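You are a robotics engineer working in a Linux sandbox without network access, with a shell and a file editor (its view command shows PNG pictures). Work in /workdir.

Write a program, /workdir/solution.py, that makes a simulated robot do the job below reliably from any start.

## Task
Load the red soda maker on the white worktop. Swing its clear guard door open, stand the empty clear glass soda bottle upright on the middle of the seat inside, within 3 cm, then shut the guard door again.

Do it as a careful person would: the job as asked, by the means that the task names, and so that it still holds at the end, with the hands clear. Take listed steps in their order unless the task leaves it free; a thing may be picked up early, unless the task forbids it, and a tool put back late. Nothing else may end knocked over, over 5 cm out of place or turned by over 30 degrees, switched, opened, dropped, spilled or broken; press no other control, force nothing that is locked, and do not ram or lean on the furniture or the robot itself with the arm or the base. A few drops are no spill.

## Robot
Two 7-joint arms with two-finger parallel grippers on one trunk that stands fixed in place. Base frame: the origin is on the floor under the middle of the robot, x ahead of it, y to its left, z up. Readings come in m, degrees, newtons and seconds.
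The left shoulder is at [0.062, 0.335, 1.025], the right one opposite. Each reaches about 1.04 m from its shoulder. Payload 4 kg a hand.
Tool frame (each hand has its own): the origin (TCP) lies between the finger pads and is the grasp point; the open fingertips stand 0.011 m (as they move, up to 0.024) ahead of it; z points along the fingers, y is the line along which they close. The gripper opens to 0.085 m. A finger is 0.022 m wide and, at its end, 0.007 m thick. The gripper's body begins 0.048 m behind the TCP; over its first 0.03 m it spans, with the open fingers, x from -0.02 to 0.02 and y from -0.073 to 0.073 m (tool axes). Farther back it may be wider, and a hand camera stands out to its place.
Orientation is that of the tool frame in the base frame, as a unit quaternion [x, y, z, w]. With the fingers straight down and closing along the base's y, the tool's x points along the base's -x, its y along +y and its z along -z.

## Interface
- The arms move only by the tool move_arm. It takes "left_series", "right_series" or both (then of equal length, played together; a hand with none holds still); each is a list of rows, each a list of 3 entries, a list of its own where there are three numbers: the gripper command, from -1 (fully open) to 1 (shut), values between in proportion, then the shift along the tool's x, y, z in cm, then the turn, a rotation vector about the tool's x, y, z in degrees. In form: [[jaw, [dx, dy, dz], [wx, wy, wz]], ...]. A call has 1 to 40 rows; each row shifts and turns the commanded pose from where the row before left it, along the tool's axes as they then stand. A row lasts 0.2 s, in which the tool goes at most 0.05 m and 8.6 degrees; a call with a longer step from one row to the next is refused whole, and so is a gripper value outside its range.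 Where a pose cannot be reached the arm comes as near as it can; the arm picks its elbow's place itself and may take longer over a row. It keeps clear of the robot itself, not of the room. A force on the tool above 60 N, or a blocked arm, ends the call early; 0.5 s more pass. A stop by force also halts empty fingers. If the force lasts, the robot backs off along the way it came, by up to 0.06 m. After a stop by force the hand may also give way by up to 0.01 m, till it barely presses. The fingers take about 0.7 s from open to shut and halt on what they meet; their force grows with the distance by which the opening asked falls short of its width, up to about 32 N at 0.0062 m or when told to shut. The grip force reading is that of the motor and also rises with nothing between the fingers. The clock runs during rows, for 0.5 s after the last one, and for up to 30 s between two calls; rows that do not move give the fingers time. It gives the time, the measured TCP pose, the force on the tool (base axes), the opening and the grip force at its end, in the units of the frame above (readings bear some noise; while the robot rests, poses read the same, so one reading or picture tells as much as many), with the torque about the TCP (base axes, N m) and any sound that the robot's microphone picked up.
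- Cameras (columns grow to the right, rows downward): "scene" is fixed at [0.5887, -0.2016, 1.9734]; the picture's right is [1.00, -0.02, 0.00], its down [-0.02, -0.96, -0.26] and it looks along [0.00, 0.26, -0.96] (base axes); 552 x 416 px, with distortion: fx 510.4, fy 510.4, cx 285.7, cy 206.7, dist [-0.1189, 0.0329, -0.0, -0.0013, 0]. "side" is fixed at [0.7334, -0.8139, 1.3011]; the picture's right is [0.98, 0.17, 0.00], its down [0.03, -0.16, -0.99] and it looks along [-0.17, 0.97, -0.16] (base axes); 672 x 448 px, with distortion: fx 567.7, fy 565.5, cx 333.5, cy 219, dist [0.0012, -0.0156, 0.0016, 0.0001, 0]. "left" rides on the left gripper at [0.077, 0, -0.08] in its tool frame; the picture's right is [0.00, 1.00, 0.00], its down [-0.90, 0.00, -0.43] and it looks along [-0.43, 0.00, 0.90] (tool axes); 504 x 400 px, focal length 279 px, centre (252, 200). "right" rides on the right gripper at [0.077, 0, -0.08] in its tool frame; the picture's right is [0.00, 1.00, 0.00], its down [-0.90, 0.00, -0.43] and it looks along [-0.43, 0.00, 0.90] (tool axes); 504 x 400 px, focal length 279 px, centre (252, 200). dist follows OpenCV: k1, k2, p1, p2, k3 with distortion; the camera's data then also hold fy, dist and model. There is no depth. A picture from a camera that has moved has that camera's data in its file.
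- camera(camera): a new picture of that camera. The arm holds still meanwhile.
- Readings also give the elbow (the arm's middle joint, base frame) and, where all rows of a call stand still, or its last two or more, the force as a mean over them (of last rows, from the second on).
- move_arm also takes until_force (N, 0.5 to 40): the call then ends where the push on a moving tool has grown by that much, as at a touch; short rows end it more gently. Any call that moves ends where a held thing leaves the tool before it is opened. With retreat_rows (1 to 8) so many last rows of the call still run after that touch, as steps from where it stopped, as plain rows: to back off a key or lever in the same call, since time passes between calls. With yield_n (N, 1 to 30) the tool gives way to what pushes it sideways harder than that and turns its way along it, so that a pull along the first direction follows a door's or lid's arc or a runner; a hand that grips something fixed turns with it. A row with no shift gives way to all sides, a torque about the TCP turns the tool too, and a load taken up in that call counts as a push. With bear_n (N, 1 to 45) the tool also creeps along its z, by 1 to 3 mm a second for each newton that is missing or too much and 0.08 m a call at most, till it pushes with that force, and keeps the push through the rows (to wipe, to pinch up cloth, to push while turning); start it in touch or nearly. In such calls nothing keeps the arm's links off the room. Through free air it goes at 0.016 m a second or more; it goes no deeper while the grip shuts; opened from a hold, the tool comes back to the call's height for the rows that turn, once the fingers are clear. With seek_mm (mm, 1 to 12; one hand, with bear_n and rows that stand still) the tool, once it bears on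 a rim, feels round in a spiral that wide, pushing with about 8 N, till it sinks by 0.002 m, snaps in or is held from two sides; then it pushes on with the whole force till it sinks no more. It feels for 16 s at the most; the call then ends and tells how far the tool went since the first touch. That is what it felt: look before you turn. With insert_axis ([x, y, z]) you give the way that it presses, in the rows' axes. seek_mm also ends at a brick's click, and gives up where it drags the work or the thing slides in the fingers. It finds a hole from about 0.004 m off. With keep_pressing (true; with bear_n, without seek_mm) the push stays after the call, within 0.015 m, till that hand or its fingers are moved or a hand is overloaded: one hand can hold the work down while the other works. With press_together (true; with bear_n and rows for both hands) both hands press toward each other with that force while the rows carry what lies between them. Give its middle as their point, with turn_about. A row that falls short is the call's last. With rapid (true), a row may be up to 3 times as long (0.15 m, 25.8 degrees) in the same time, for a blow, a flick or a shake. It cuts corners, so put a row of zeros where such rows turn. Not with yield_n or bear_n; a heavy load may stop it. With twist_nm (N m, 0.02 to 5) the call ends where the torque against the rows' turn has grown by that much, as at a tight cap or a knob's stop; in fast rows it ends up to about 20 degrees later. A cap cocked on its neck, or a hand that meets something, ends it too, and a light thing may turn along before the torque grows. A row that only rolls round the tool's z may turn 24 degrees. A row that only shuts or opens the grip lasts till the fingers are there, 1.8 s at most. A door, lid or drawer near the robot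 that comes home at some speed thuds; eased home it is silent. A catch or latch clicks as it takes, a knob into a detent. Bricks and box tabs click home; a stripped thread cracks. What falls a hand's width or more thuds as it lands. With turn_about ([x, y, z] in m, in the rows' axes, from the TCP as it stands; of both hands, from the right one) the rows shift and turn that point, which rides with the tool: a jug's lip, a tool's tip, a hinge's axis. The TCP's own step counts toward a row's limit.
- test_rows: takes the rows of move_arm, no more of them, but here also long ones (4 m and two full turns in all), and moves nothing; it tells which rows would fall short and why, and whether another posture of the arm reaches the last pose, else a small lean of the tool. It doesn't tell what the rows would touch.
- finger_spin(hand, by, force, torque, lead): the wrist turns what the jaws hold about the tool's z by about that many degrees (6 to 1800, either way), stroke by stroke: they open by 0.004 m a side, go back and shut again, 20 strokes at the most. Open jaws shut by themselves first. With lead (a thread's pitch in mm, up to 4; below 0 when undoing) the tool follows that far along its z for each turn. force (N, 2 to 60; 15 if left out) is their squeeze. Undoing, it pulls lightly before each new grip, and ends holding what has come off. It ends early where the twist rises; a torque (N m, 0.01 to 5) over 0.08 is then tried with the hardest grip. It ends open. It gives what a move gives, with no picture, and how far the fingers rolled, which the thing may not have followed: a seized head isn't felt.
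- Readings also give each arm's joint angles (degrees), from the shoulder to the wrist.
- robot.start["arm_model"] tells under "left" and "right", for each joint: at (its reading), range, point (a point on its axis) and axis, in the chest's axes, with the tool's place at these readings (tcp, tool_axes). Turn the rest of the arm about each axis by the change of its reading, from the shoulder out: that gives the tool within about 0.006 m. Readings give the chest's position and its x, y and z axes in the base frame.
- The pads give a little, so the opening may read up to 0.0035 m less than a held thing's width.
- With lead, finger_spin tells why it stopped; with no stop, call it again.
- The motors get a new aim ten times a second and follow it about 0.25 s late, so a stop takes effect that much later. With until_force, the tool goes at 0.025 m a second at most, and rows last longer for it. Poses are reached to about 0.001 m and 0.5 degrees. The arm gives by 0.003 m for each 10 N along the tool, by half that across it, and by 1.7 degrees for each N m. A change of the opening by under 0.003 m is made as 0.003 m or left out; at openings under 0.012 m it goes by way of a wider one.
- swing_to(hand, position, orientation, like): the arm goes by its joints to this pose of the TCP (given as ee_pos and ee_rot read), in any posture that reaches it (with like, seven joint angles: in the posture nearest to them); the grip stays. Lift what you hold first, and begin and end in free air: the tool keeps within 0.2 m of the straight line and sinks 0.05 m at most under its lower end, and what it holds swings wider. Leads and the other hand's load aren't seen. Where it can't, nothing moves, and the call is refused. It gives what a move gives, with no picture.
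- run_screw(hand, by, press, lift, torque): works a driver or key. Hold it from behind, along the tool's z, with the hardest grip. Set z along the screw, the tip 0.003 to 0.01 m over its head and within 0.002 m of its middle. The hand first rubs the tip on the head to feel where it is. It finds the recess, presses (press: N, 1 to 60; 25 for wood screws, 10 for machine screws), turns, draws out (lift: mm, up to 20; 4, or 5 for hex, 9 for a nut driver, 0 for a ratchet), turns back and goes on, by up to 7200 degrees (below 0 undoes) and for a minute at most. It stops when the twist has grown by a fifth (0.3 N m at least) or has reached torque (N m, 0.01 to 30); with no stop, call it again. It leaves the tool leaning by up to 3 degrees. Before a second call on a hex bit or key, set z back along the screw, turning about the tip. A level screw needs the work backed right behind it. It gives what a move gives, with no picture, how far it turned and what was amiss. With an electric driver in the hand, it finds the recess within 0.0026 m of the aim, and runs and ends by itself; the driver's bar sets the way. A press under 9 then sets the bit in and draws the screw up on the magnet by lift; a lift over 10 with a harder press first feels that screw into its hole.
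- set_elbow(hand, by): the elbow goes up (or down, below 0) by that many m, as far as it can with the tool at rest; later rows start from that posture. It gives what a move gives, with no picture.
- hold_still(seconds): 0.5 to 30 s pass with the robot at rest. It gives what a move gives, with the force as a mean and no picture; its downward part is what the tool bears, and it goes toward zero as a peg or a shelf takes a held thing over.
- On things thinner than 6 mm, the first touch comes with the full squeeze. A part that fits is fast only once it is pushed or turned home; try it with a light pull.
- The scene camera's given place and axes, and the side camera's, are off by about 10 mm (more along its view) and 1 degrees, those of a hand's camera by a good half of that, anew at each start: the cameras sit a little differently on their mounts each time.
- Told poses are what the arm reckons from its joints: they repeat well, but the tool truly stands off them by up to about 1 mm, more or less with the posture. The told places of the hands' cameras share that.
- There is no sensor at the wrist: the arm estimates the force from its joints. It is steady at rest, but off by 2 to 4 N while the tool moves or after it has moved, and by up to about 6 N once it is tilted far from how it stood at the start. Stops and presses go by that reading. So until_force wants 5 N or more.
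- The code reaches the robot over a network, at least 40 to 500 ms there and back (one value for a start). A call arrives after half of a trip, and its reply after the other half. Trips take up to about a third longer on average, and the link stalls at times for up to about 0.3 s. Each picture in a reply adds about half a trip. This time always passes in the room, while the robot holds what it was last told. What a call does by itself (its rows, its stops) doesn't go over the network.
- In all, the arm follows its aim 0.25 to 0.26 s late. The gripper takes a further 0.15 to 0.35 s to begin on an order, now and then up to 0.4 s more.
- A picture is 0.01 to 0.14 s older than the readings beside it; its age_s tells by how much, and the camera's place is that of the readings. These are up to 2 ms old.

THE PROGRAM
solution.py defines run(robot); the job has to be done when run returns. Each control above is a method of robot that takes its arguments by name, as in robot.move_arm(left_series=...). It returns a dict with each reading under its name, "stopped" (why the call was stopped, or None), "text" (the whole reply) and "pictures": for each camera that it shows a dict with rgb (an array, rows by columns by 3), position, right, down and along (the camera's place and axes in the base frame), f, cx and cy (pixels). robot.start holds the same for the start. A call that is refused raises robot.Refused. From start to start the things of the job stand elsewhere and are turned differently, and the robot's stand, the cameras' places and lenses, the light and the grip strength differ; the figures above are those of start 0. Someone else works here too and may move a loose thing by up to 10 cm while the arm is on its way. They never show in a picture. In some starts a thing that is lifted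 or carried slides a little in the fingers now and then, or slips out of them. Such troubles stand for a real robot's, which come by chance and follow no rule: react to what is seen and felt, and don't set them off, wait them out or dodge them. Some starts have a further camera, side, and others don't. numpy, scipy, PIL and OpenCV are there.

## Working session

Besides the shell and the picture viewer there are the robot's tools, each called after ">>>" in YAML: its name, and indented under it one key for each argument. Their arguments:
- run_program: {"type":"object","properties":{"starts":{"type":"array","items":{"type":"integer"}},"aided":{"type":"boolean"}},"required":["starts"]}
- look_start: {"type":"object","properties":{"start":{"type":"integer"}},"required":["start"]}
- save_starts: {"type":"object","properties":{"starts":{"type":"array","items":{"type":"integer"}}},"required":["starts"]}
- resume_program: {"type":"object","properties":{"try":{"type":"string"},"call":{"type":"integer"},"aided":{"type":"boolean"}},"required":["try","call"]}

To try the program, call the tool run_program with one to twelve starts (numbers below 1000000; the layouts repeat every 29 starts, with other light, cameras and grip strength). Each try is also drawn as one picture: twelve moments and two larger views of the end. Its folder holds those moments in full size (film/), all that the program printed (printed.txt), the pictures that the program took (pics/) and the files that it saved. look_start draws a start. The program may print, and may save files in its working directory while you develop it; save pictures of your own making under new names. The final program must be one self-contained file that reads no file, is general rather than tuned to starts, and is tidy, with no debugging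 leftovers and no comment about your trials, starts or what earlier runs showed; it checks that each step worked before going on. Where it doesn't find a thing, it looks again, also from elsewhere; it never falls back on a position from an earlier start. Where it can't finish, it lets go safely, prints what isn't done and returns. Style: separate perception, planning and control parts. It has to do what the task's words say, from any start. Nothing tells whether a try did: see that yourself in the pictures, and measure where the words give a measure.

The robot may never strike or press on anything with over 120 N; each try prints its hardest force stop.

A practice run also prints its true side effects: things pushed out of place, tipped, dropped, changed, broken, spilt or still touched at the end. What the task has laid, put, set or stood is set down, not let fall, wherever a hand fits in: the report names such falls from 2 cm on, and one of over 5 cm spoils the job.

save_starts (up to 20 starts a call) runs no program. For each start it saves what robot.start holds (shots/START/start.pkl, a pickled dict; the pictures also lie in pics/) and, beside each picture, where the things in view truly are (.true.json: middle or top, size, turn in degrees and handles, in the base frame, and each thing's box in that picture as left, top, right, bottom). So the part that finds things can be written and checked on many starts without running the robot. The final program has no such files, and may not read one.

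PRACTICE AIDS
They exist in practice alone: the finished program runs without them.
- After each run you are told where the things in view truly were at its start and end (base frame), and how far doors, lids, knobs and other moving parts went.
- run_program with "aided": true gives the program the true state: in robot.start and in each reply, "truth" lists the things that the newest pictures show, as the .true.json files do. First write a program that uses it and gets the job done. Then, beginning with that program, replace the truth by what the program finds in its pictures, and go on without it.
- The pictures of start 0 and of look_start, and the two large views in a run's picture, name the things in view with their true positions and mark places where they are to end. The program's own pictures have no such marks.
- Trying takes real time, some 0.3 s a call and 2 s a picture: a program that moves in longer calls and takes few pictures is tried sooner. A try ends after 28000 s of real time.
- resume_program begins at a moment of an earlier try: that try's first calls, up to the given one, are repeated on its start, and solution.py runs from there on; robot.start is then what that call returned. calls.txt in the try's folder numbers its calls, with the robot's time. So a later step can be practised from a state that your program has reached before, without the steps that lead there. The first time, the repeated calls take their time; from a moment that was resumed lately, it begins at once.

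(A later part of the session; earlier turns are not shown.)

```bash
cd /workdir; cat dev/p3_planning.py
```

```text
# ------------------------------------------------------------------ planning

WIDE_GAP, NARROW_GAP, RELEASE_GAP, HANDLE_GAP = 0.085, 0.048, 0.043, 0.032
NECK_GRIP_HEIGHT = 0.238
NECK_AHEAD = 0.014        # the knuckles are wider than the cabin, so the neck goes near the fingertips
HANDLE_AHEAD = 0.008
DOOR_OPEN, DOOR_OPEN_ENOUGH = 105 * DEGREE, 92 * DEGREE
CARRY_HEIGHT = SEAT_HEIGHT + 0.016    # low, yet over the seat's edge should the bottle slide a little
DOORWAY = np.array([-0.155, -0.0025, 0.0])
SEAT_SPOT = np.array([-0.015, -0.0025, SEAT_HEIGHT])
UNDER_THE_TUBE = np.array([(-0.028, -0.0025, CARRY_HEIGHT), (-0.028, -0.0025, SEAT_HEIGHT + 0.005),
                           SEAT_SPOT + 0.005 * UP])


@dataclass(frozen=True)
class Block:
    """An upright box, with its sides grown by a radius, to be cleared by a margin."""
    frame: Pose
    half: np.ndarray
    radius: float
    margin: float

    def distance(self, points):
        over = np.abs(self.frame.inward(points)) - self.half
        x, y, z = over[..., 0], over[..., 1], over[..., 2]
        flat = np.hypot(np.maximum(x, 0), np.maximum(y, 0)) + np.minimum(np.maximum(x, y), 0) - self.radius
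        return np.hypot(np.maximum(flat, 0), np.maximum(z, 0)) + np.minimum(np.maximum(flat, z), 0) - self.margin


def boxes(frame, solids):
    return [Block(frame @ BASE.moved(np.add(lo, hi) / 2), np.subtract(hi, lo) / 2, 0.0, margin)
            for lo, hi, margin in solids]


def cylinder(foot, radius, height, margin):
    return Block(BASE.moved(foot + height / 2 * UP), height / 2 * UP, radius, margin)


def clearances(blocks, centres, radii):
    """For each set of spheres, its least distance from each block."""
    return np.stack([(block.distance(centres) - radii).min(-1) for block in blocks], -1)


def room_blocks(scene):
    cabin = [(lo, hi, 0.0) for lo, hi, _ in CABIN_BOXES]
    glasses = [cylinder(scene.maker.outward(g.foot), g.radius, g.height, 0.005) for g in scene.glasses]
    return boxes(scene.maker, (*FITTINGS, *cabin)) + glasses


def door_blocks(scene, angle):
    return boxes(scene.maker @ door_frame(angle), DOOR_SOLIDS)


def bottle_blocks(scene, foot):
    if foot is None:
        return []
    return [cylinder(scene.maker.outward(foot), radius, height, 0.0)
            for radius, height in ((BOTTLE_RADIUS, 0.19), (0.026, 0.212), (NECK_RADIUS - 0.002, BOTTLE_HEIGHT))]


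def transit_blocks(scene):
    return room_blocks(scene) + door_blocks(scene, scene.door) + boxes(scene.maker, [LOOSE_THINGS_LAYER])


def glassware_clearance(blocks, feet, radius):
    """Least distance from the blocks of a bottle or glass that stands or hangs with its foot at these places."""
    centres = np.asarray(feet)[..., None, :] + np.outer((0.05, 0.10, 0.155), UP)
    return clearances(blocks, centres, radius).min(-1)


def sweep_clearance(scene, feet, radius, angles):
    """Least distance of glassware from the door on its way through these angles."""
    blocks = [block for angle in angles for block in door_blocks(scene, angle)]
    return glassware_clearance(blocks, scene.maker.outward(feet), radius)


def tool_pose(point, yaw, pitch, ahead=0.0):
    """The hand, camera on top, dipped by the pitch and with the point so far ahead of its TCP."""
    c, s = np.cos(pitch), np.sin(pitch)
    return Pose(np.asarray(point), about_z(yaw) @ [[s, 0, c], [0, -1, 0], [c, 0, -s]]).backed(ahead)


def interpolate(poses, step, turn):
    """The poses with more between them, none farther from the last than step and turn."""
    dense = [poses[0]]
    for a, b in zip(poses, poses[1:]):
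        spin = Rotation.from_matrix(a.rot.T @ b.rot).as_rotvec()
        parts = np.linspace(0, 1, 1 + int(np.ceil(max(norm(b.pos - a.pos) / step, norm(spin) / turn, 1))))[1:]
        dense += [Pose(a.pos + part * (b.pos - a.pos), a.rot @ turned)
                  for part, turned in zip(parts, Rotation.from_rotvec(np.outer(parts, spin)).as_matrix())]
    return dense


@dataclass(frozen=True)
class Leg:
    """A stretch of the tool's way, with the opening of the fingers and what it must not touch."""
    poses: list
    gap: float
    blocks: list

    def hand_clearances(self):
        spheres = hand_spheres(self.gap)
        centres = np.array([pose.outward(spheres[:, :3]) for pose in interpolate(self.poses, 0.02, 8 * DEGREE)])
        return clearances(self.blocks, centres, spheres[:, 3]).min(0)


@dataclass(frozen=True)
class DoorMove:
    """Take the handle and swing the door; the bar turns between the pads on the way."""
    end: float
    first_yaw: float
    last_yaw: float
    pitch: float

    def legs(self, scene):
        count = 2 + int(abs(self.end - scene.door) / (5 * DEGREE))
        angles, yaws = np.linspace((scene.door, self.first_yaw), (self.end, self.last_yaw), count).T
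        arc = [scene.maker @ tool_pose(door_frame(angle).outward(HANDLE), yaw, self.pitch, HANDLE_AHEAD)
               for angle, yaw in zip(angles, yaws)]
        blocks = room_blocks(scene) + bottle_blocks(scene, scene.bottle)
        return (Leg([arc[0].backed(0.13, 0.01), arc[0].backed(0.055), arc[0]], HANDLE_GAP,
                    blocks + door_blocks(scene, scene.door)[:1]),
                Leg(arc, 0.01, blocks),
                Leg([arc[-1], arc[-1].backed(0.055), arc[-1].backed(0.11, 0.015)], HANDLE_GAP,
                    blocks + door_blocks(scene, self.end)[:1]))


def neck_pose(scene, foot, yaw, pitch):
    return scene.maker @ tool_pose(foot + NECK_GRIP_HEIGHT * UP, yaw, pitch, NECK_AHEAD)


@dataclass(frozen=True)
class BottleMove:
    """Take the bottle by its neck and carry it to the goal; each stop is a place of its foot and the hand's yaw."""
    stops: tuple
    goal: np.ndarray
    first_yaw: float
    pitch: float
    gap: float

    def legs(self, scene):
        grip = neck_pose(scene, scene.bottle, self.first_yaw, self.pitch)
        lifted = grip.moved((self.stops[0][0][2] - scene.bottle[2]) * UP)
        carry = [neck_pose(scene, foot, yaw, self.pitch) for foot, yaw in self.stops]
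        down = neck_pose(scene, self.goal, self.stops[-1][1], self.pitch)
        blocks = room_blocks(scene) + door_blocks(scene, scene.door)
        reach = [grip.backed(0.10, 0.08), grip.backed(0.025, 0.045), grip]
        leave = [down, down.backed(0.05), down.backed(0.19 if self.goal[2] > 0 else 0.09, 0.05)]
        return (Leg(leave[:0:-1] + [grip] if scene.bottle[2] > 0 else reach, self.gap,
                    blocks + bottle_blocks(scene, scene.bottle)),
                Leg([grip, lifted, *carry, down], 2 * NECK_RADIUS, blocks),
                Leg(leave, RELEASE_GAP, blocks))


@dataclass(frozen=True)
class Stay:
    """Wait at one pose."""
    pose: Pose

    def legs(self, scene):
        return (Leg([self.pose], WIDE_GAP, transit_blocks(scene)),)


def worktop_grid(step, inset):
    axes = [np.arange(lo + inset, hi - inset, step) for lo, hi in WORKTOP_AREA.T]
    return np.array([(x, y, 0.0) for x, y in product(*axes)])


def carrying_blocks(scene):
    body = (PLATE_BOX[0], (*PLATE_BOX[1][:2], 0.56), 0.0)
    glasses = [cylinder(scene.maker.outward(g.foot), g.radius, g.height, 0.0) for g in scene.glasses]
    return boxes(scene.maker, (body, *FITTINGS[1:])) + door_blocks(scene, scene.door) + glasses


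def bottle_way(scene, end):
    """The places by which the bottle's foot gets to the end: low and round the glasses, or else over them."""
    start, blocks = scene.bottle, carrying_blocks(scene)
    vias = np.vstack([(start + end) / 2, worktop_grid(0.02, 0.03)])
    tracks = np.concatenate([np.linspace(start, vias, 16), np.linspace(vias, end, 16)])
    spare = glassware_clearance(blocks, scene.maker.outward(tracks), BOTTLE_RADIUS)
    cost = np.sum(norm(np.diff(tracks, axis=0)) * (1 + 100 * np.maximum(0.03 - spare[1:], 0)), 0)
    cost[spare.min(0) < min(0.008, spare[0, 0] - 0.001, spare[-1, 0] - 0.001)] = np.inf
    if np.isfinite(cost.min()):
        return vias[np.argmin(cost)] + CARRY_HEIGHT * UP, end + CARRY_HEIGHT * UP
    height = max([glass.height for glass in scene.glasses], default=0) + CARRY_HEIGHT
    return end + height * UP, end + CARRY_HEIGHT * UP


def bottle_moves(scene, way, straight_in, goal, last_yaws, pitches):
    """Ways to carry the bottle; the hand turns along the way, and no more once it goes straight in."""
    gone = np.cumsum(norm(np.diff([scene.bottle, *way], axis=0)[:, :2]) + 1e-6)
    for first, last, pitch, gap in product(range(-75, 76, 15), last_yaws, pitches, (WIDE_GAP, NARROW_GAP)):
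        yaws = np.r_[np.interp(gone, (0, gone[-1]), (first, last)), np.full(len(straight_in), last)] * DEGREE
        cost = 0.004 * abs(first - last) + 0.05 * (pitch - 10) + 40 * (WIDE_GAP - gap)
        yield cost, BottleMove(tuple(zip([*way, *straight_in], yaws)), goal, first * DEGREE, pitch * DEGREE, gap)


def loading_moves(scene):
    if scene.bottle[2] > 0:
        return [(0.0, BottleMove(((UNDER_THE_TUBE[-1], 0.0),), SEAT_SPOT, 0.0, 10 * DEGREE, RELEASE_GAP))]
    return bottle_moves(scene, bottle_way(scene, DOORWAY), UNDER_THE_TUBE, SEAT_SPOT, (0,), (10, 16))


def clearing_moves(scene):
    """Ways to stand the bottle on a free spot, away from the door's swing and the worktop's edges."""
    spots = worktop_grid(0.02, 0.09)
    spare = np.minimum(sweep_clearance(scene, spots, BOTTLE_RADIUS, np.linspace(scene.door, DOOR_OPEN, 15)),
                       glassware_clearance(carrying_blocks(scene), scene.maker.outward(spots), BOTTLE_RADIUS))
    cost = 10 * np.maximum(0.06 - spare, 0) + norm(spots - DOORWAY) + 0.3 * norm(spots - scene.bottle) + spots[:, 1]
    spot = spots[np.argmin(cost)]
    return bottle_moves(scene, bottle_way(scene, spot), (), spot, (-30, 0, 30), (10, 16, 40))


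def door_moves(scene, end):
    """Ways to swing the door, with the hand never too far from square to it."""
    def yaws(angle):
        return [slant * DEGREE - angle for slant in range(-40, 71, 10)]

    for first, last, pitch in product(yaws(scene.door), yaws(end), (25, 35)):
        slant = max(abs(first + scene.door), abs(last + end))
        if max(abs(first), abs(last), abs(first - last)) < 75 * DEGREE:
            cost = slant + 0.5 * abs(first - last) + 0.03 * (pitch - 25)
            yield cost, DoorMove(end, first, last, pitch * DEGREE)


def resting_moves(scene, hand):
    """Poses near the shoulder, out of the other arm's way, from which the camera sees the work."""
    side = 1 if hand == "left" else -1
    for x, y, z in product((0.33, 0.25, 0.40), (0.36, 0.28, 0.44), (1.40, 1.47)):
        point = np.array([x, side * y, z])
        way = scene.maker.outward((-0.15, 0, 0)) - point
        cost = 10 * norm(point - (0.33, side * 0.36, 1.40))
        yield cost, Stay(tool_pose(point, np.arctan2(way[1], way[0]), 20 * DEGREE))


def lookout_moves(scene, hand):
    """Poses over the worktop's front edge from which the camera looks steeply down on the glassware."""
    best = np.array([-0.45, 0.20 if hand == "left" else -0.08, 0.58])
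    for shift, yaw in product(product((0, -0.06), (0, -0.08, 0.08, 0.16), (0, -0.05)), (0, -25, 25, -50, 50)):
        tool = tool_pose(np.zeros(3), yaw * DEGREE, 55 * DEGREE)
        yield 15 * norm(shift) + 0.04 * abs(yaw), Stay(scene.maker @ tool.moved(best + shift - (tool @ HAND_CAMERA).pos))


class Kinematics:
    """One arm's joints and links; all methods take many postures at once."""
    LINKS = np.array([(1, 3, 0.45, 0.050), (1, 3, 0.62, 0.050), (1, 3, 0.80, 0.050), (1, 3, 1.00, 0.062),
                      (3, 5, 0.25, 0.050), (3, 5, 0.50, 0.048), (3, 5, 0.75, 0.048), (3, 5, 1.00, 0.060)])
    UNTWISTED = np.radians([100, 75, 100, 180, 125, 180, 180])

    def __init__(self, start, hand):
        model = start["arm_model"][hand]
        chest = Pose(np.array(start["chest position"]), np.array(start["chest axes"]).T)
        self.zero, self.limits = np.radians(model["at"]), np.radians(model["range"]).T
        self.points = chest.outward([*model["point"], model["tcp"]])
        axes = np.array(model["axis"]) @ chest.rot.T
        self.axes = axes / norm(axes)[:, None]
        self.skews = np.array([np.cross(np.eye(3), axis) for axis in self.axes])
        self.tool = Rotation.from_matrix(chest.rot @ np.array(model["tool_axes"]).T).as_matrix()
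        self.pedestal = cylinder(self.points[1] - 0.28 * UP, 0.055, 0.34, 0.02)

    def forward(self, q):
        """The joints' places with the TCP last, the joints' axes, and the tool's axes."""
        angles = (q - self.zero)[:, :, None, None]
        turns = np.eye(3) + np.sin(angles) * self.skews + (1 - np.cos(angles)) * (self.skews @ self.skews)
        rot, places, axes = np.tile(np.eye(3), (len(q), 1, 1)), [np.tile(self.points[0], (len(q), 1))], []
        for i, link in enumerate(np.diff(self.points, axis=0)):
            axes.append(rot @ self.axes[i])
            rot = rot @ turns[:, i]
            places.append(places[-1] + rot @ link)
        return np.stack(places, 1), np.stack(axes, 1), rot @ self.tool

    def pose(self, q):
        places, _, rot = self.forward(q[None])
        return Pose(places[0, -1], rot[0])

    def solve(self, q, pose, steps, damping):
        """Postures that reach the pose with the least motion, what they miss it by, and their dexterity."""
        for _ in range(steps):
            places, axes, rot = self.forward(q)
            spin = Rotation.from_matrix(pose.rot @ rot.transpose(0, 2, 1)).as_rotvec()
            error = np.hstack([pose.pos - places[:, -1], spin])
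            jacobian = np.concatenate([np.cross(axes, places[:, -1:] - places[:, :-1]), axes], 2)
            gram = jacobian.transpose(0, 2, 1) @ jacobian
            step = (jacobian @ np.linalg.solve(gram + damping ** 2 * np.eye(6), error[..., None]))[..., 0]
            q = q + step / np.maximum(1, 2 * np.abs(step).max(1, keepdims=True))
        return q, norm(error), np.sqrt(np.abs(np.linalg.eigvalsh(gram)[:, 0]))

    def slack(self, q):
        return np.minimum(q - self.limits[0], self.limits[1] - q).min(-1)

    def postures(self, pose, near, rng):
        """Distinct postures that reach the pose, some of them sought near the given one."""
        seeds = np.vstack([rng.normal(near, 0.4, (100, 7)), rng.uniform(-2, 2, (200, 7))])
        q, miss, _ = self.solve(seeds, pose, 25, 0.03)
        q = (q + np.pi) % (2 * np.pi) - np.pi
        q = q[(miss < 2e-3) & (self.slack(q) > 8 * DEGREE) & np.all(np.abs(q) < self.UNTWISTED, 1)]
        return q[np.unique(np.round(q / (20 * DEGREE)), axis=0, return_index=True)[1]]

    def link_spheres(self, q):
        places = self.forward(q)[0]
        a, b = places[:, self.LINKS[:, 0].astype(int)], places[:, self.LINKS[:, 1].astype(int)]
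        return a + self.LINKS[:, 2:3] * (b - a), self.LINKS[:, 3]

    def spheres(self, q, gap):
        places, _, rot = self.forward(q)
        (centres, radii), hand = self.link_spheres(q), hand_spheres(gap)
        hand_centres = places[:, -1:] + hand[:, :3] @ rot.transpose(0, 2, 1)
        return np.hstack([centres, hand_centres]), np.concatenate([radii, hand[:, 3]])

    def clearance(self, q, gap, blocks):
        """Least distance of the whole arm from the blocks and from itself."""
        centres, radii = self.spheres(q, gap)
        folded = norm(centres[:, :3, None] - centres[:, None, 8:]) - radii[:3, None] - radii[8:] - 0.02
        return np.minimum(clearances([*blocks, self.pedestal], centres, radii).min(-1), folded.min((1, 2)))

    def blocks(self, q):
        """The arm as an obstacle for the other one."""
        centres, radii = self.spheres(q[None], WIDE_GAP)
        spheres = [*zip(centres[0, radii > 0.035], radii[radii > 0.035]), (self.pose(q).backed(0.03).pos, 0.075)]
        return [self.pedestal] + [cylinder(centre - radius * UP, radius, 2 * radius, 0.03) for centre, radius in spheres]


@dataclass(frozen=True)
class Plan:
    cost: float
    hand: str
    move: object
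    posture: np.ndarray


class Planner:
    """Chooses arm, posture and way; its postures are those that the arms now have."""
    TOUCH = -0.003
    EASY = np.radians([10, -15, 0, 90, -30, 50, 40])
    JOINT_COSTS = np.array([1.2, 1.5, 0.5, 0.3, 0.3, 0.2, 0.2])

    def __init__(self, start):
        self.arms = {hand: Kinematics(start, hand) for hand in HANDS}
        self.rng = np.random.default_rng(0)

    def robot_blocks(self, hand, postures):
        other = HANDS[1 - HANDS.index(hand)]
        return boxes(BASE, TRUNK_SOLIDS) + self.arms[other].blocks(postures[other])

    def hand_cost(self, legs):
        spare = np.concatenate([leg.hand_clearances() for leg in legs])
        return np.inf if spare.min() < self.TOUCH else np.sum(np.maximum(1 - spare / 0.025, 0) ** 2)

    def arm_costs(self, hand, q, legs, robot):
        """What it costs to follow the legs from each of these postures."""
        arm, strain = self.arms[hand], np.zeros(len(q))
        for leg in legs:
            poses = interpolate(leg.poses, 0.03, 8 * DEGREE)
            track, miss, dexterity = [], [], []
            for pose in poses:
                q, missed, dexterous = arm.solve(q, pose, 3, 0.005)
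                track.append(q), miss.append(missed), dexterity.append(dexterous)
            track = np.concatenate(track)
            room = clearances(leg.blocks, *arm.link_spheres(track)).min(-1)
            shares = (room / 0.05, arm.clearance(track, leg.gap, robot) / 0.04,
                      (arm.slack(track) - 5 * DEGREE) / (20 * DEGREE),
                      (np.concatenate(dexterity) - 0.02) / 0.08, (np.abs(track[:, 5]) + 15 * DEGREE) / (40 * DEGREE))
            shares = np.reshape(shares, (len(shares), len(poses), -1)).min(1)
            strain = np.maximum(strain, 4 * np.sum(np.maximum(1 - shares, 0) ** 2, 0))
            strain[(shares.min(0) < 0) | (np.max(miss, 0) > 3e-3)] = np.inf
        return strain

    def plans(self, scene, moves, postures, hands=HANDS):
        """Workable plans among the moves, the best first."""
        rated = [(cost + self.hand_cost(legs), move, legs) for cost, move in moves for legs in [move.legs(scene)]]
        plans = []
        for cost, move, legs in sorted(rated, key=lambda entry: entry[0]):
            if cost + 0.8 >= min([plan.cost for plan in plans], default=np.inf):
                break
            for hand in hands:
                q = self.arms[hand].postures(legs[0].poses[0], postures[hand], self.rng)
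                if len(q):
                    costs = cost + self.arm_costs(hand, q, legs, self.robot_blocks(hand, postures))
                    costs += norm(self.JOINT_COSTS * (q - self.EASY)) + 0.1 * norm(q - postures[hand])
                    plans += [Plan(costs[i], hand, move, q[i]) for i in np.argsort(costs)[:3] if np.isfinite(costs[i])]
        return sorted(plans, key=lambda plan: plan.cost)

    def transit(self, hand, goal, blocks, postures):
        """Postures between which the arm gets to the goal in straight joint motions, or None."""
        arm, start = self.arms[hand], postures[hand]
        blocks = blocks + self.robot_blocks(hand, postures)
        ends = arm.clearance(np.array([start, goal]), WIDE_GAP, blocks) - 0.004

        def free(a, b, steps=16):
            tracks = np.linspace(a, b, steps)
            wanted = np.minimum(ends[0] + 0.03 * norm(tracks - start), ends[1] + 0.03 * norm(tracks - goal))
            spare = arm.clearance(tracks.reshape(-1, 7), WIDE_GAP, blocks).reshape(wanted.shape)
            return np.all(spare > np.minimum(wanted, 0.025), 0)

        if free(start[None], goal, 32)[0]:
            return [start, goal]
        for spread in (0.15, 0.3, 0.6):
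            vias = np.linspace(start, goal, 200) + spread * self.rng.normal(size=(200, 7))
            vias = vias[(arm.slack(vias) > 5 * DEGREE) & free(vias, vias, 1)]
            firsts, lasts = np.vstack([start, vias[free(start, vias)]]), np.vstack([goal, vias[free(vias, goal)]])
            lengths = norm(firsts - start)[:, None] + norm(firsts[:, None] - lasts) + norm(lasts - goal)
            for batch in np.array_split(np.argsort(lengths, None)[:400], 8):
                i, j = np.unravel_index(batch, lengths.shape)
                if len(batch) and len(works := np.flatnonzero(free(firsts[i], lasts[j], 24))):
                    return [start, firsts[i[works[0]]], lasts[j[works[0]]], goal]
        return None
```

```bash
cd /workdir; cat dev/p4_control.py dev/p5_job.py dev/d_log.py dev/d_truth.py dev/x_look.py
```

```text
# ------------------------------------------------------------------ control

class Body:
    """The robot's controls, with the latest readings."""
    MAX_ROWS = 40
    STILL = [0.0, 0.0, 0.0]

    def __init__(self, robot):
        self.robot, self.reading = robot, robot.start
        self.jaws = {hand: self.jaw_for(self.gap(hand)) for hand in HANDS}
        self.clicked = False

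    @staticmethod
    def jaw_for(gap):
        return float(np.clip(1 - 2 * gap / WIDE_GAP, -1, 1))

    def gap(self, hand):
        return self.reading[f"{hand}_finger_gap"]

    def pose(self, hand):
        turn = Rotation.from_quat(self.reading[f"{hand}_ee_rot"])
        return Pose(np.array(self.reading[f"{hand}_ee_pos"]), turn.as_matrix())

    def postures(self):
        return {hand: np.radians(self.reading[f"{hand}_joint angles"]) for hand in HANDS}

    def grips(self, hand, width):
        return self.jaws[hand] == 1 and abs(self.gap(hand) - width) < 0.004

    def view(self, camera, picture=None):
        picture = picture or self.robot.camera(camera=camera)["pictures"][camera]
        return View(camera, picture, self.gap(camera) if camera in HANDS else None)

    def start_views(self):
        return [self.view(camera, picture) for camera, picture in self.robot.start["pictures"].items()]

    def views(self):
        return [self.view(camera) for camera in self.robot.start["pictures"]]

    def command(self, control, **arguments):
        try:
            self.reading = getattr(self.robot, control)(**arguments)
        except self.robot.Refused as refusal:
            raise Trouble(f"the robot refused a move ({refusal})") from None
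        self.clicked |= "click" in str(self.reading.get("heard"))

    def rows(self, hand, poses):
        return [[self.jaws[hand], (100 * step.pos).tolist(), Rotation.from_matrix(step.rot).as_rotvec(True).tolist()]
                for a, b in zip(poses, poses[1:]) for step in [a.inverse() @ b]]

    def can_follow(self, hand, poses):
        reply = self.robot.test_rows(**{f"{hand}_series": self.rows(hand, [self.pose(hand), *poses])})
        return f"{hand} hand would fall short" not in reply

    def feel_along(self, hand, poses, speed, force=None):
        """Move through the poses; tells whether the hand got to the last without being stopped."""
        rows = self.rows(hand, interpolate([self.pose(hand), *poses], 0.2 * speed, 6 * DEGREE))
        guard = {"until_force": force} if force else {}
        for first in range(0, len(rows), self.MAX_ROWS):
            self.command("move_arm", **{f"{hand}_series": rows[first:first + self.MAX_ROWS]}, **guard)
            if self.reading["stopped"]:
                return False
            if any(key.startswith(f"{hand} hand out of reach") for key in self.reading):
                raise Trouble(f"the {hand} arm fell short")
        return True

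    def follow(self, hand, poses, speed=0.08, force=None):
        if not self.feel_along(hand, poses, speed, force):
            raise Trouble(f"the {hand} arm was stopped ({self.reading['stopped']})")

    def set_gap(self, hand, gap):
        self.jaws[hand] = self.jaw_for(gap)
        self.command("move_arm", **{f"{hand}_series": [[self.jaws[hand], self.STILL, self.STILL]] * 3})

    def swing(self, hand, arm, route, piece=45 * DEGREE):
        """Go through the postures in pieces so short that the robot's own way cannot stray from them."""
        for a, b in zip(route, route[1:]):
            postures = np.linspace(a, b, 1 + int(np.ceil(np.abs(b - a).max() / piece)))
            for last, q in zip(postures, postures[1:]):
                pose = arm.pose(q)
                try:
                    self.command("swing_to", hand=hand, position=pose.pos.tolist(), like=np.degrees(q).tolist(),
                                 orientation=Rotation.from_matrix(pose.rot).as_quat().tolist())
                except Trouble:
                    if piece < 20 * DEGREE:
                        raise
                    self.swing(hand, arm, [last, q], piece / 3)
                if self.reading["stopped"]:
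                    raise Trouble(f"the {hand} arm was stopped ({self.reading['stopped']})")


# ------------------------------------------------------------------ the job

class Job:
    """Looks, does the next step that is still to be done, and looks again."""
    ROUNDS = 14
    HANDLE_WIDTH, NECK_WIDTH = 0.010, 2 * NECK_RADIUS
    DOOR_SHUT = 2 * DEGREE
    SEATED_WITHIN = 0.025

    def __init__(self, robot):
        self.body, self.sight, self.planner = Body(robot), Sight(), Planner(robot.start)
        self.rests = {}
        self.busy = None

    @property
    def scene(self):
        return self.sight.scene

    def run(self):
        self.find_maker()
        for _ in range(self.ROUNDS):
            try:
                self.park()
                self.survey()
                step = self.next_step()
                if step is None:
                    return
                step()
            except Trouble as trouble:
                print(f"Trying again: {trouble}.")
                self.withdraw()
        raise Trouble("too many tries")

    def next_step(self):
        if self.bottle_seated():
            return self.shut_door if self.scene.door > self.DOOR_SHUT else None
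        if self.scene.door > DOOR_OPEN_ENOUGH:
            return self.load_bottle
        return self.clear_bottle if self.bottle_in_swing(DOOR_OPEN, 0.02) else self.open_door

    def bottle_seated(self):
        return self.scene.bottle is not None and norm(self.scene.bottle - SEAT_HEIGHT * UP) < self.SEATED_WITHIN

    def bottle_in_swing(self, end, margin):
        angles = np.linspace(self.scene.door, end, 22)
        return sweep_clearance(self.scene, self.scene.bottle, BOTTLE_RADIUS, angles) < margin

    # Looking

    def find_maker(self):
        self.sight.find_maker(self.body.start_views())

    def survey(self):
        self.sight.survey(self.body.views())

    def look_closely(self, hand):
        self.sight.track([self.body.view(hand)])

    # Getting about

    def travel(self, hand, posture):
        route = self.planner.transit(hand, posture, transit_blocks(self.scene), self.body.postures())
        if route is None:
            raise Trouble(f"the {hand} arm has no free way")
        self.body.swing(hand, self.planner.arms[hand], route)

    def begin(self, moves, hands=HANDS):
        """Bring an arm to the start of the best move that it can follow to the end."""
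        for plan in self.planner.plans(self.scene, moves, self.body.postures(), hands)[:8]:
            legs = plan.move.legs(self.scene)
            print("DEV plan", plan.hand, np.round(np.degrees(plan.posture)), round(plan.cost, 2), {k: np.round(v, 3).tolist() for k, v in plan.move.__dict__.items() if k != "pose"})
            try:
                self.travel(plan.hand, plan.posture)
            except Trouble as trouble:
                print("DEV", trouble)
                continue
            self.busy = plan.hand
            if self.body.can_follow(plan.hand, [pose for leg in legs for pose in leg.poses]):
                return plan.hand, plan.move
            print("DEV cannot follow")
            self.park()
        raise Trouble("no arm finds a way")

    def park(self):
        """Have both arms wait out of the way, with their cameras on the work."""
        if self.busy in self.rests:
            self.body.set_gap(self.busy, WIDE_GAP)
            self.travel(self.busy, self.rests[self.busy])
        for hand in HANDS:
            if hand not in self.rests:
                self.rise(hand)
                self.busy = None
                self.begin(resting_moves(self.scene, hand), [hand])
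                self.rests[hand] = self.body.postures()[hand]
        self.busy = None

    def rise(self, hand):
        """Lift the hand over the glassware."""
        here = self.body.pose(hand)
        lift = self.scene.maker.pos[2] + BOTTLE_HEIGHT + 0.08 - here.pos[2]
        if lift > 0.01:
            self.body.follow(hand, [here.moved(lift * UP)])

    def withdraw(self):
        """Set down what the busy hand holds, let go and draw back."""
        hand = self.busy
        if hand is None:
            return
        if self.body.grips(hand, self.NECK_WIDTH):
            self.body.feel_along(hand, [self.body.pose(hand).moved(-0.3 * UP)], 0.015, 10)
        if self.body.jaws[hand] == 1:
            self.body.set_gap(hand, max(self.body.gap(hand) + 0.008, HANDLE_GAP))
        here = self.body.pose(hand)
        depth = self.scene.maker.inward(here.pos)[0] - DOORWAY[0]
        self.body.feel_along(hand, [here.backed(0.04 + max(depth, 0))], 0.05)
        self.rise(hand)

    # The door

    def open_door(self):
        self.swing_door(DOOR_OPEN)

    def shut_door(self):
        self.swing_door(0.0)

    def swing_door(self, end):
        hand, move = self.begin(door_moves(self.scene, end))
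        self.look_closely(hand)
        self.body.set_gap(hand, HANDLE_GAP)
        self.body.follow(hand, move.legs(self.scene)[0].poses[1:2])
        self.look_closely(hand)
        self.body.follow(hand, move.legs(self.scene)[0].poses[2:], 0.025, 10)
        self.body.set_gap(hand, 0.0)
        if not self.body.grips(hand, self.HANDLE_WIDTH):
            raise Trouble("the fingers missed the handle")
        _, swing, leave = move.legs(self.scene)
        self.sight.track(self.body.views())
        if end > 0 and self.bottle_in_swing(end, 0.01):
            raise Trouble("the bottle stands in the door's way")
        self.body.clicked = False
        self.body.follow(hand, swing.poses[:3], 0.03)
        self.body.follow(hand, swing.poses[3:-2], 0.06)
        self.body.follow(hand, swing.poses[-2:], 0.02)
        if not self.body.grips(hand, self.HANDLE_WIDTH):
            raise Trouble("the handle slipped from the fingers")
        if end == 0 and not self.body.clicked:
            self.body.feel_along(hand, [swing.poses[-1].moved(0.015 * self.scene.maker.rot[:, 0])], 0.008, 40)
        self.sight.expect(door=end)
        self.body.set_gap(hand, HANDLE_GAP)
        self.body.follow(hand, leave.poses[1:], 0.06)
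        self.look_closely(hand)

    # The bottle

    def clear_bottle(self):
        self.move_bottle(clearing_moves(self.scene))

    def load_bottle(self):
        self.move_bottle(loading_moves(self.scene))

    def move_bottle(self, moves):
        planned = self.scene.bottle
        hand, move = self.begin(moves)
        self.body.set_gap(hand, move.gap)
        for stop, speed, force in ((1, 0.08, None), (2, 0.025, 10)):
            self.sight.track(self.body.views())
            if norm(self.scene.bottle - planned) > 0.015:
                raise Trouble("the bottle has been moved")
            self.body.follow(hand, [move.legs(self.scene)[0].poses[stop]], speed, force)
        self.sight.mouth_in_hand(self.body.view(hand))
        self.body.set_gap(hand, 0.0)
        if not self.body.grips(hand, self.NECK_WIDTH):
            raise Trouble("the fingers missed the bottle's neck")
        self.sight.mouth_in_hand(self.body.view(hand))
        _, carry, lower, leave = move.legs(self.scene)
        self.body.follow(hand, carry.poses[1:], 0.06)
        self.sight.mouth_in_hand(self.body.view(hand))
        for pose in lower.poses[1:-1]:
            self.body.follow(hand, [pose], 0.025, 10)
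            self.sight.mouth_in_hand(self.body.view(hand))
        self.body.feel_along(hand, [lower.poses[-1].moved(-0.001 * UP)], 0.01, 10)
        self.sight.mouth_in_hand(self.body.view(hand))
        self.body.set_gap(hand, RELEASE_GAP)
        self.sight.expect(bottle=move.goal)
        self.body.follow(hand, leave.poses[1:2], 0.04)
        self.look_closely(hand)
        self.body.follow(hand, leave.poses[2:])
        self.look_closely(hand)


def run(robot):
    job = Job(robot)
    try:
        job.run()
    except Trouble as trouble:
        print(f"Not done: {trouble}.")


import pickle as _pickle, time as _time
TRUTH = {}
class _Logged:
    def __init__(s, robot):
        s.r = robot; s.start = robot.start; s.Refused = robot.Refused; s.last = robot.start; s.n = 0
        s.f = open('log.pkl', 'wb'); s.note(robot.start)
        for c, p in robot.start.get('pictures', {}).items(): s.keep(c, p)
    def note(s, r):
        if isinstance(r.get('truth'), list):
            for t in r['truth']: TRUTH[t['name']] = t
    def keep(s, c, p):
        _pickle.dump((s.n, c, p, {k: v for k, v in s.last.items() if k not in ('pictures', 'truth', 'text')}, dict(TRUTH)), s.f); s.f.flush()
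    def __getattr__(s, name):
        def call(**k):
            s.n += 1
            r = getattr(s.r, name)(**k); s.note(r)
            if name == 'camera': s.keep(k['camera'], r['pictures'][k['camera']])
            elif name != 'test_rows':
                s.last = r; h = k.get('hand') or ('left' if 'left_series' in k else 'right')
                extra = [(a, b) for a, b in r.items() if not a.startswith(('left_', 'right_', 'chest', 'truth', 'text', 'time', 'stopped', 'pictures')) and 'joints allow' not in a]
                b = [t for t in (r.get('truth') or []) if isinstance(t, dict) and t['name'] == 'soda bottle']; extra += [(t['centre'], t['tilt']) for t in b]
                dq = np.round(np.abs(np.subtract(r[h + '_joint angles'], k['like'])).max(), 1) if 'like' in k else ''
                print('#', s.n, name[:5], h[0], 't%.0f' % r['time'], r[h + '_ee_pos'], np.round(r[h + '_joint angles']).astype(int).tolist(), dq, 'F', r[h + '_wrist_force'], 'gap', r[h + '_finger_gap'], r['stopped'] or '', extra or '', file=s.g, flush=True)
            return r
        return call
    g = open('moves.txt', 'w')
_run = run
def run(robot):
    t = _time.process_time(); _run(_Logged(robot)); print('DEV cpu', round(_time.process_time() - t))

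class View:
    def __init__(self,name,picture,gap): self.name=name
class Sight:
    def __init__(s): s.scene=None
    def read(s):
        t=TRUTH
        if 'soda maker cabin' in t:
            c=t['soda maker cabin']; m=Pose(np.array(c['top'])-[0,0,.02],about_z(np.radians(c['yaw']+90)))
        else: m=Pose(np.array(t['soda maker guard door']['pivot'])+[.087,-.075,-.022],np.eye(3))
        G=tuple(Glass(m.inward(v['centre'])*[1,1,0],v['size'][0]/2,v['size'][2]) for k,v in t.items() if 'wine glass' in k)
        b=m.inward(t['soda bottle']['centre']); b[2]=.02 if b[0]>-.07 and abs(b[1])<.06 else 0
        s.scene=Scene(m,np.radians(t['soda maker guard door']['now']),b,G)
    def find_maker(s,v): s.read()
    def survey(s,v): s.read()
    def track(s,v): s.read()
    def expect(s,**k): s.scene=replace(s.scene,**k)
    def mouth_in_hand(s,v): pass

def run(robot):
    job = Job(robot)
    job.find_maker(); job.park(); job.survey()
    for hand in HANDS:
        job.begin(lookout_moves(job.scene, hand), [hand]); job.body.view(hand)
        job.park()
```

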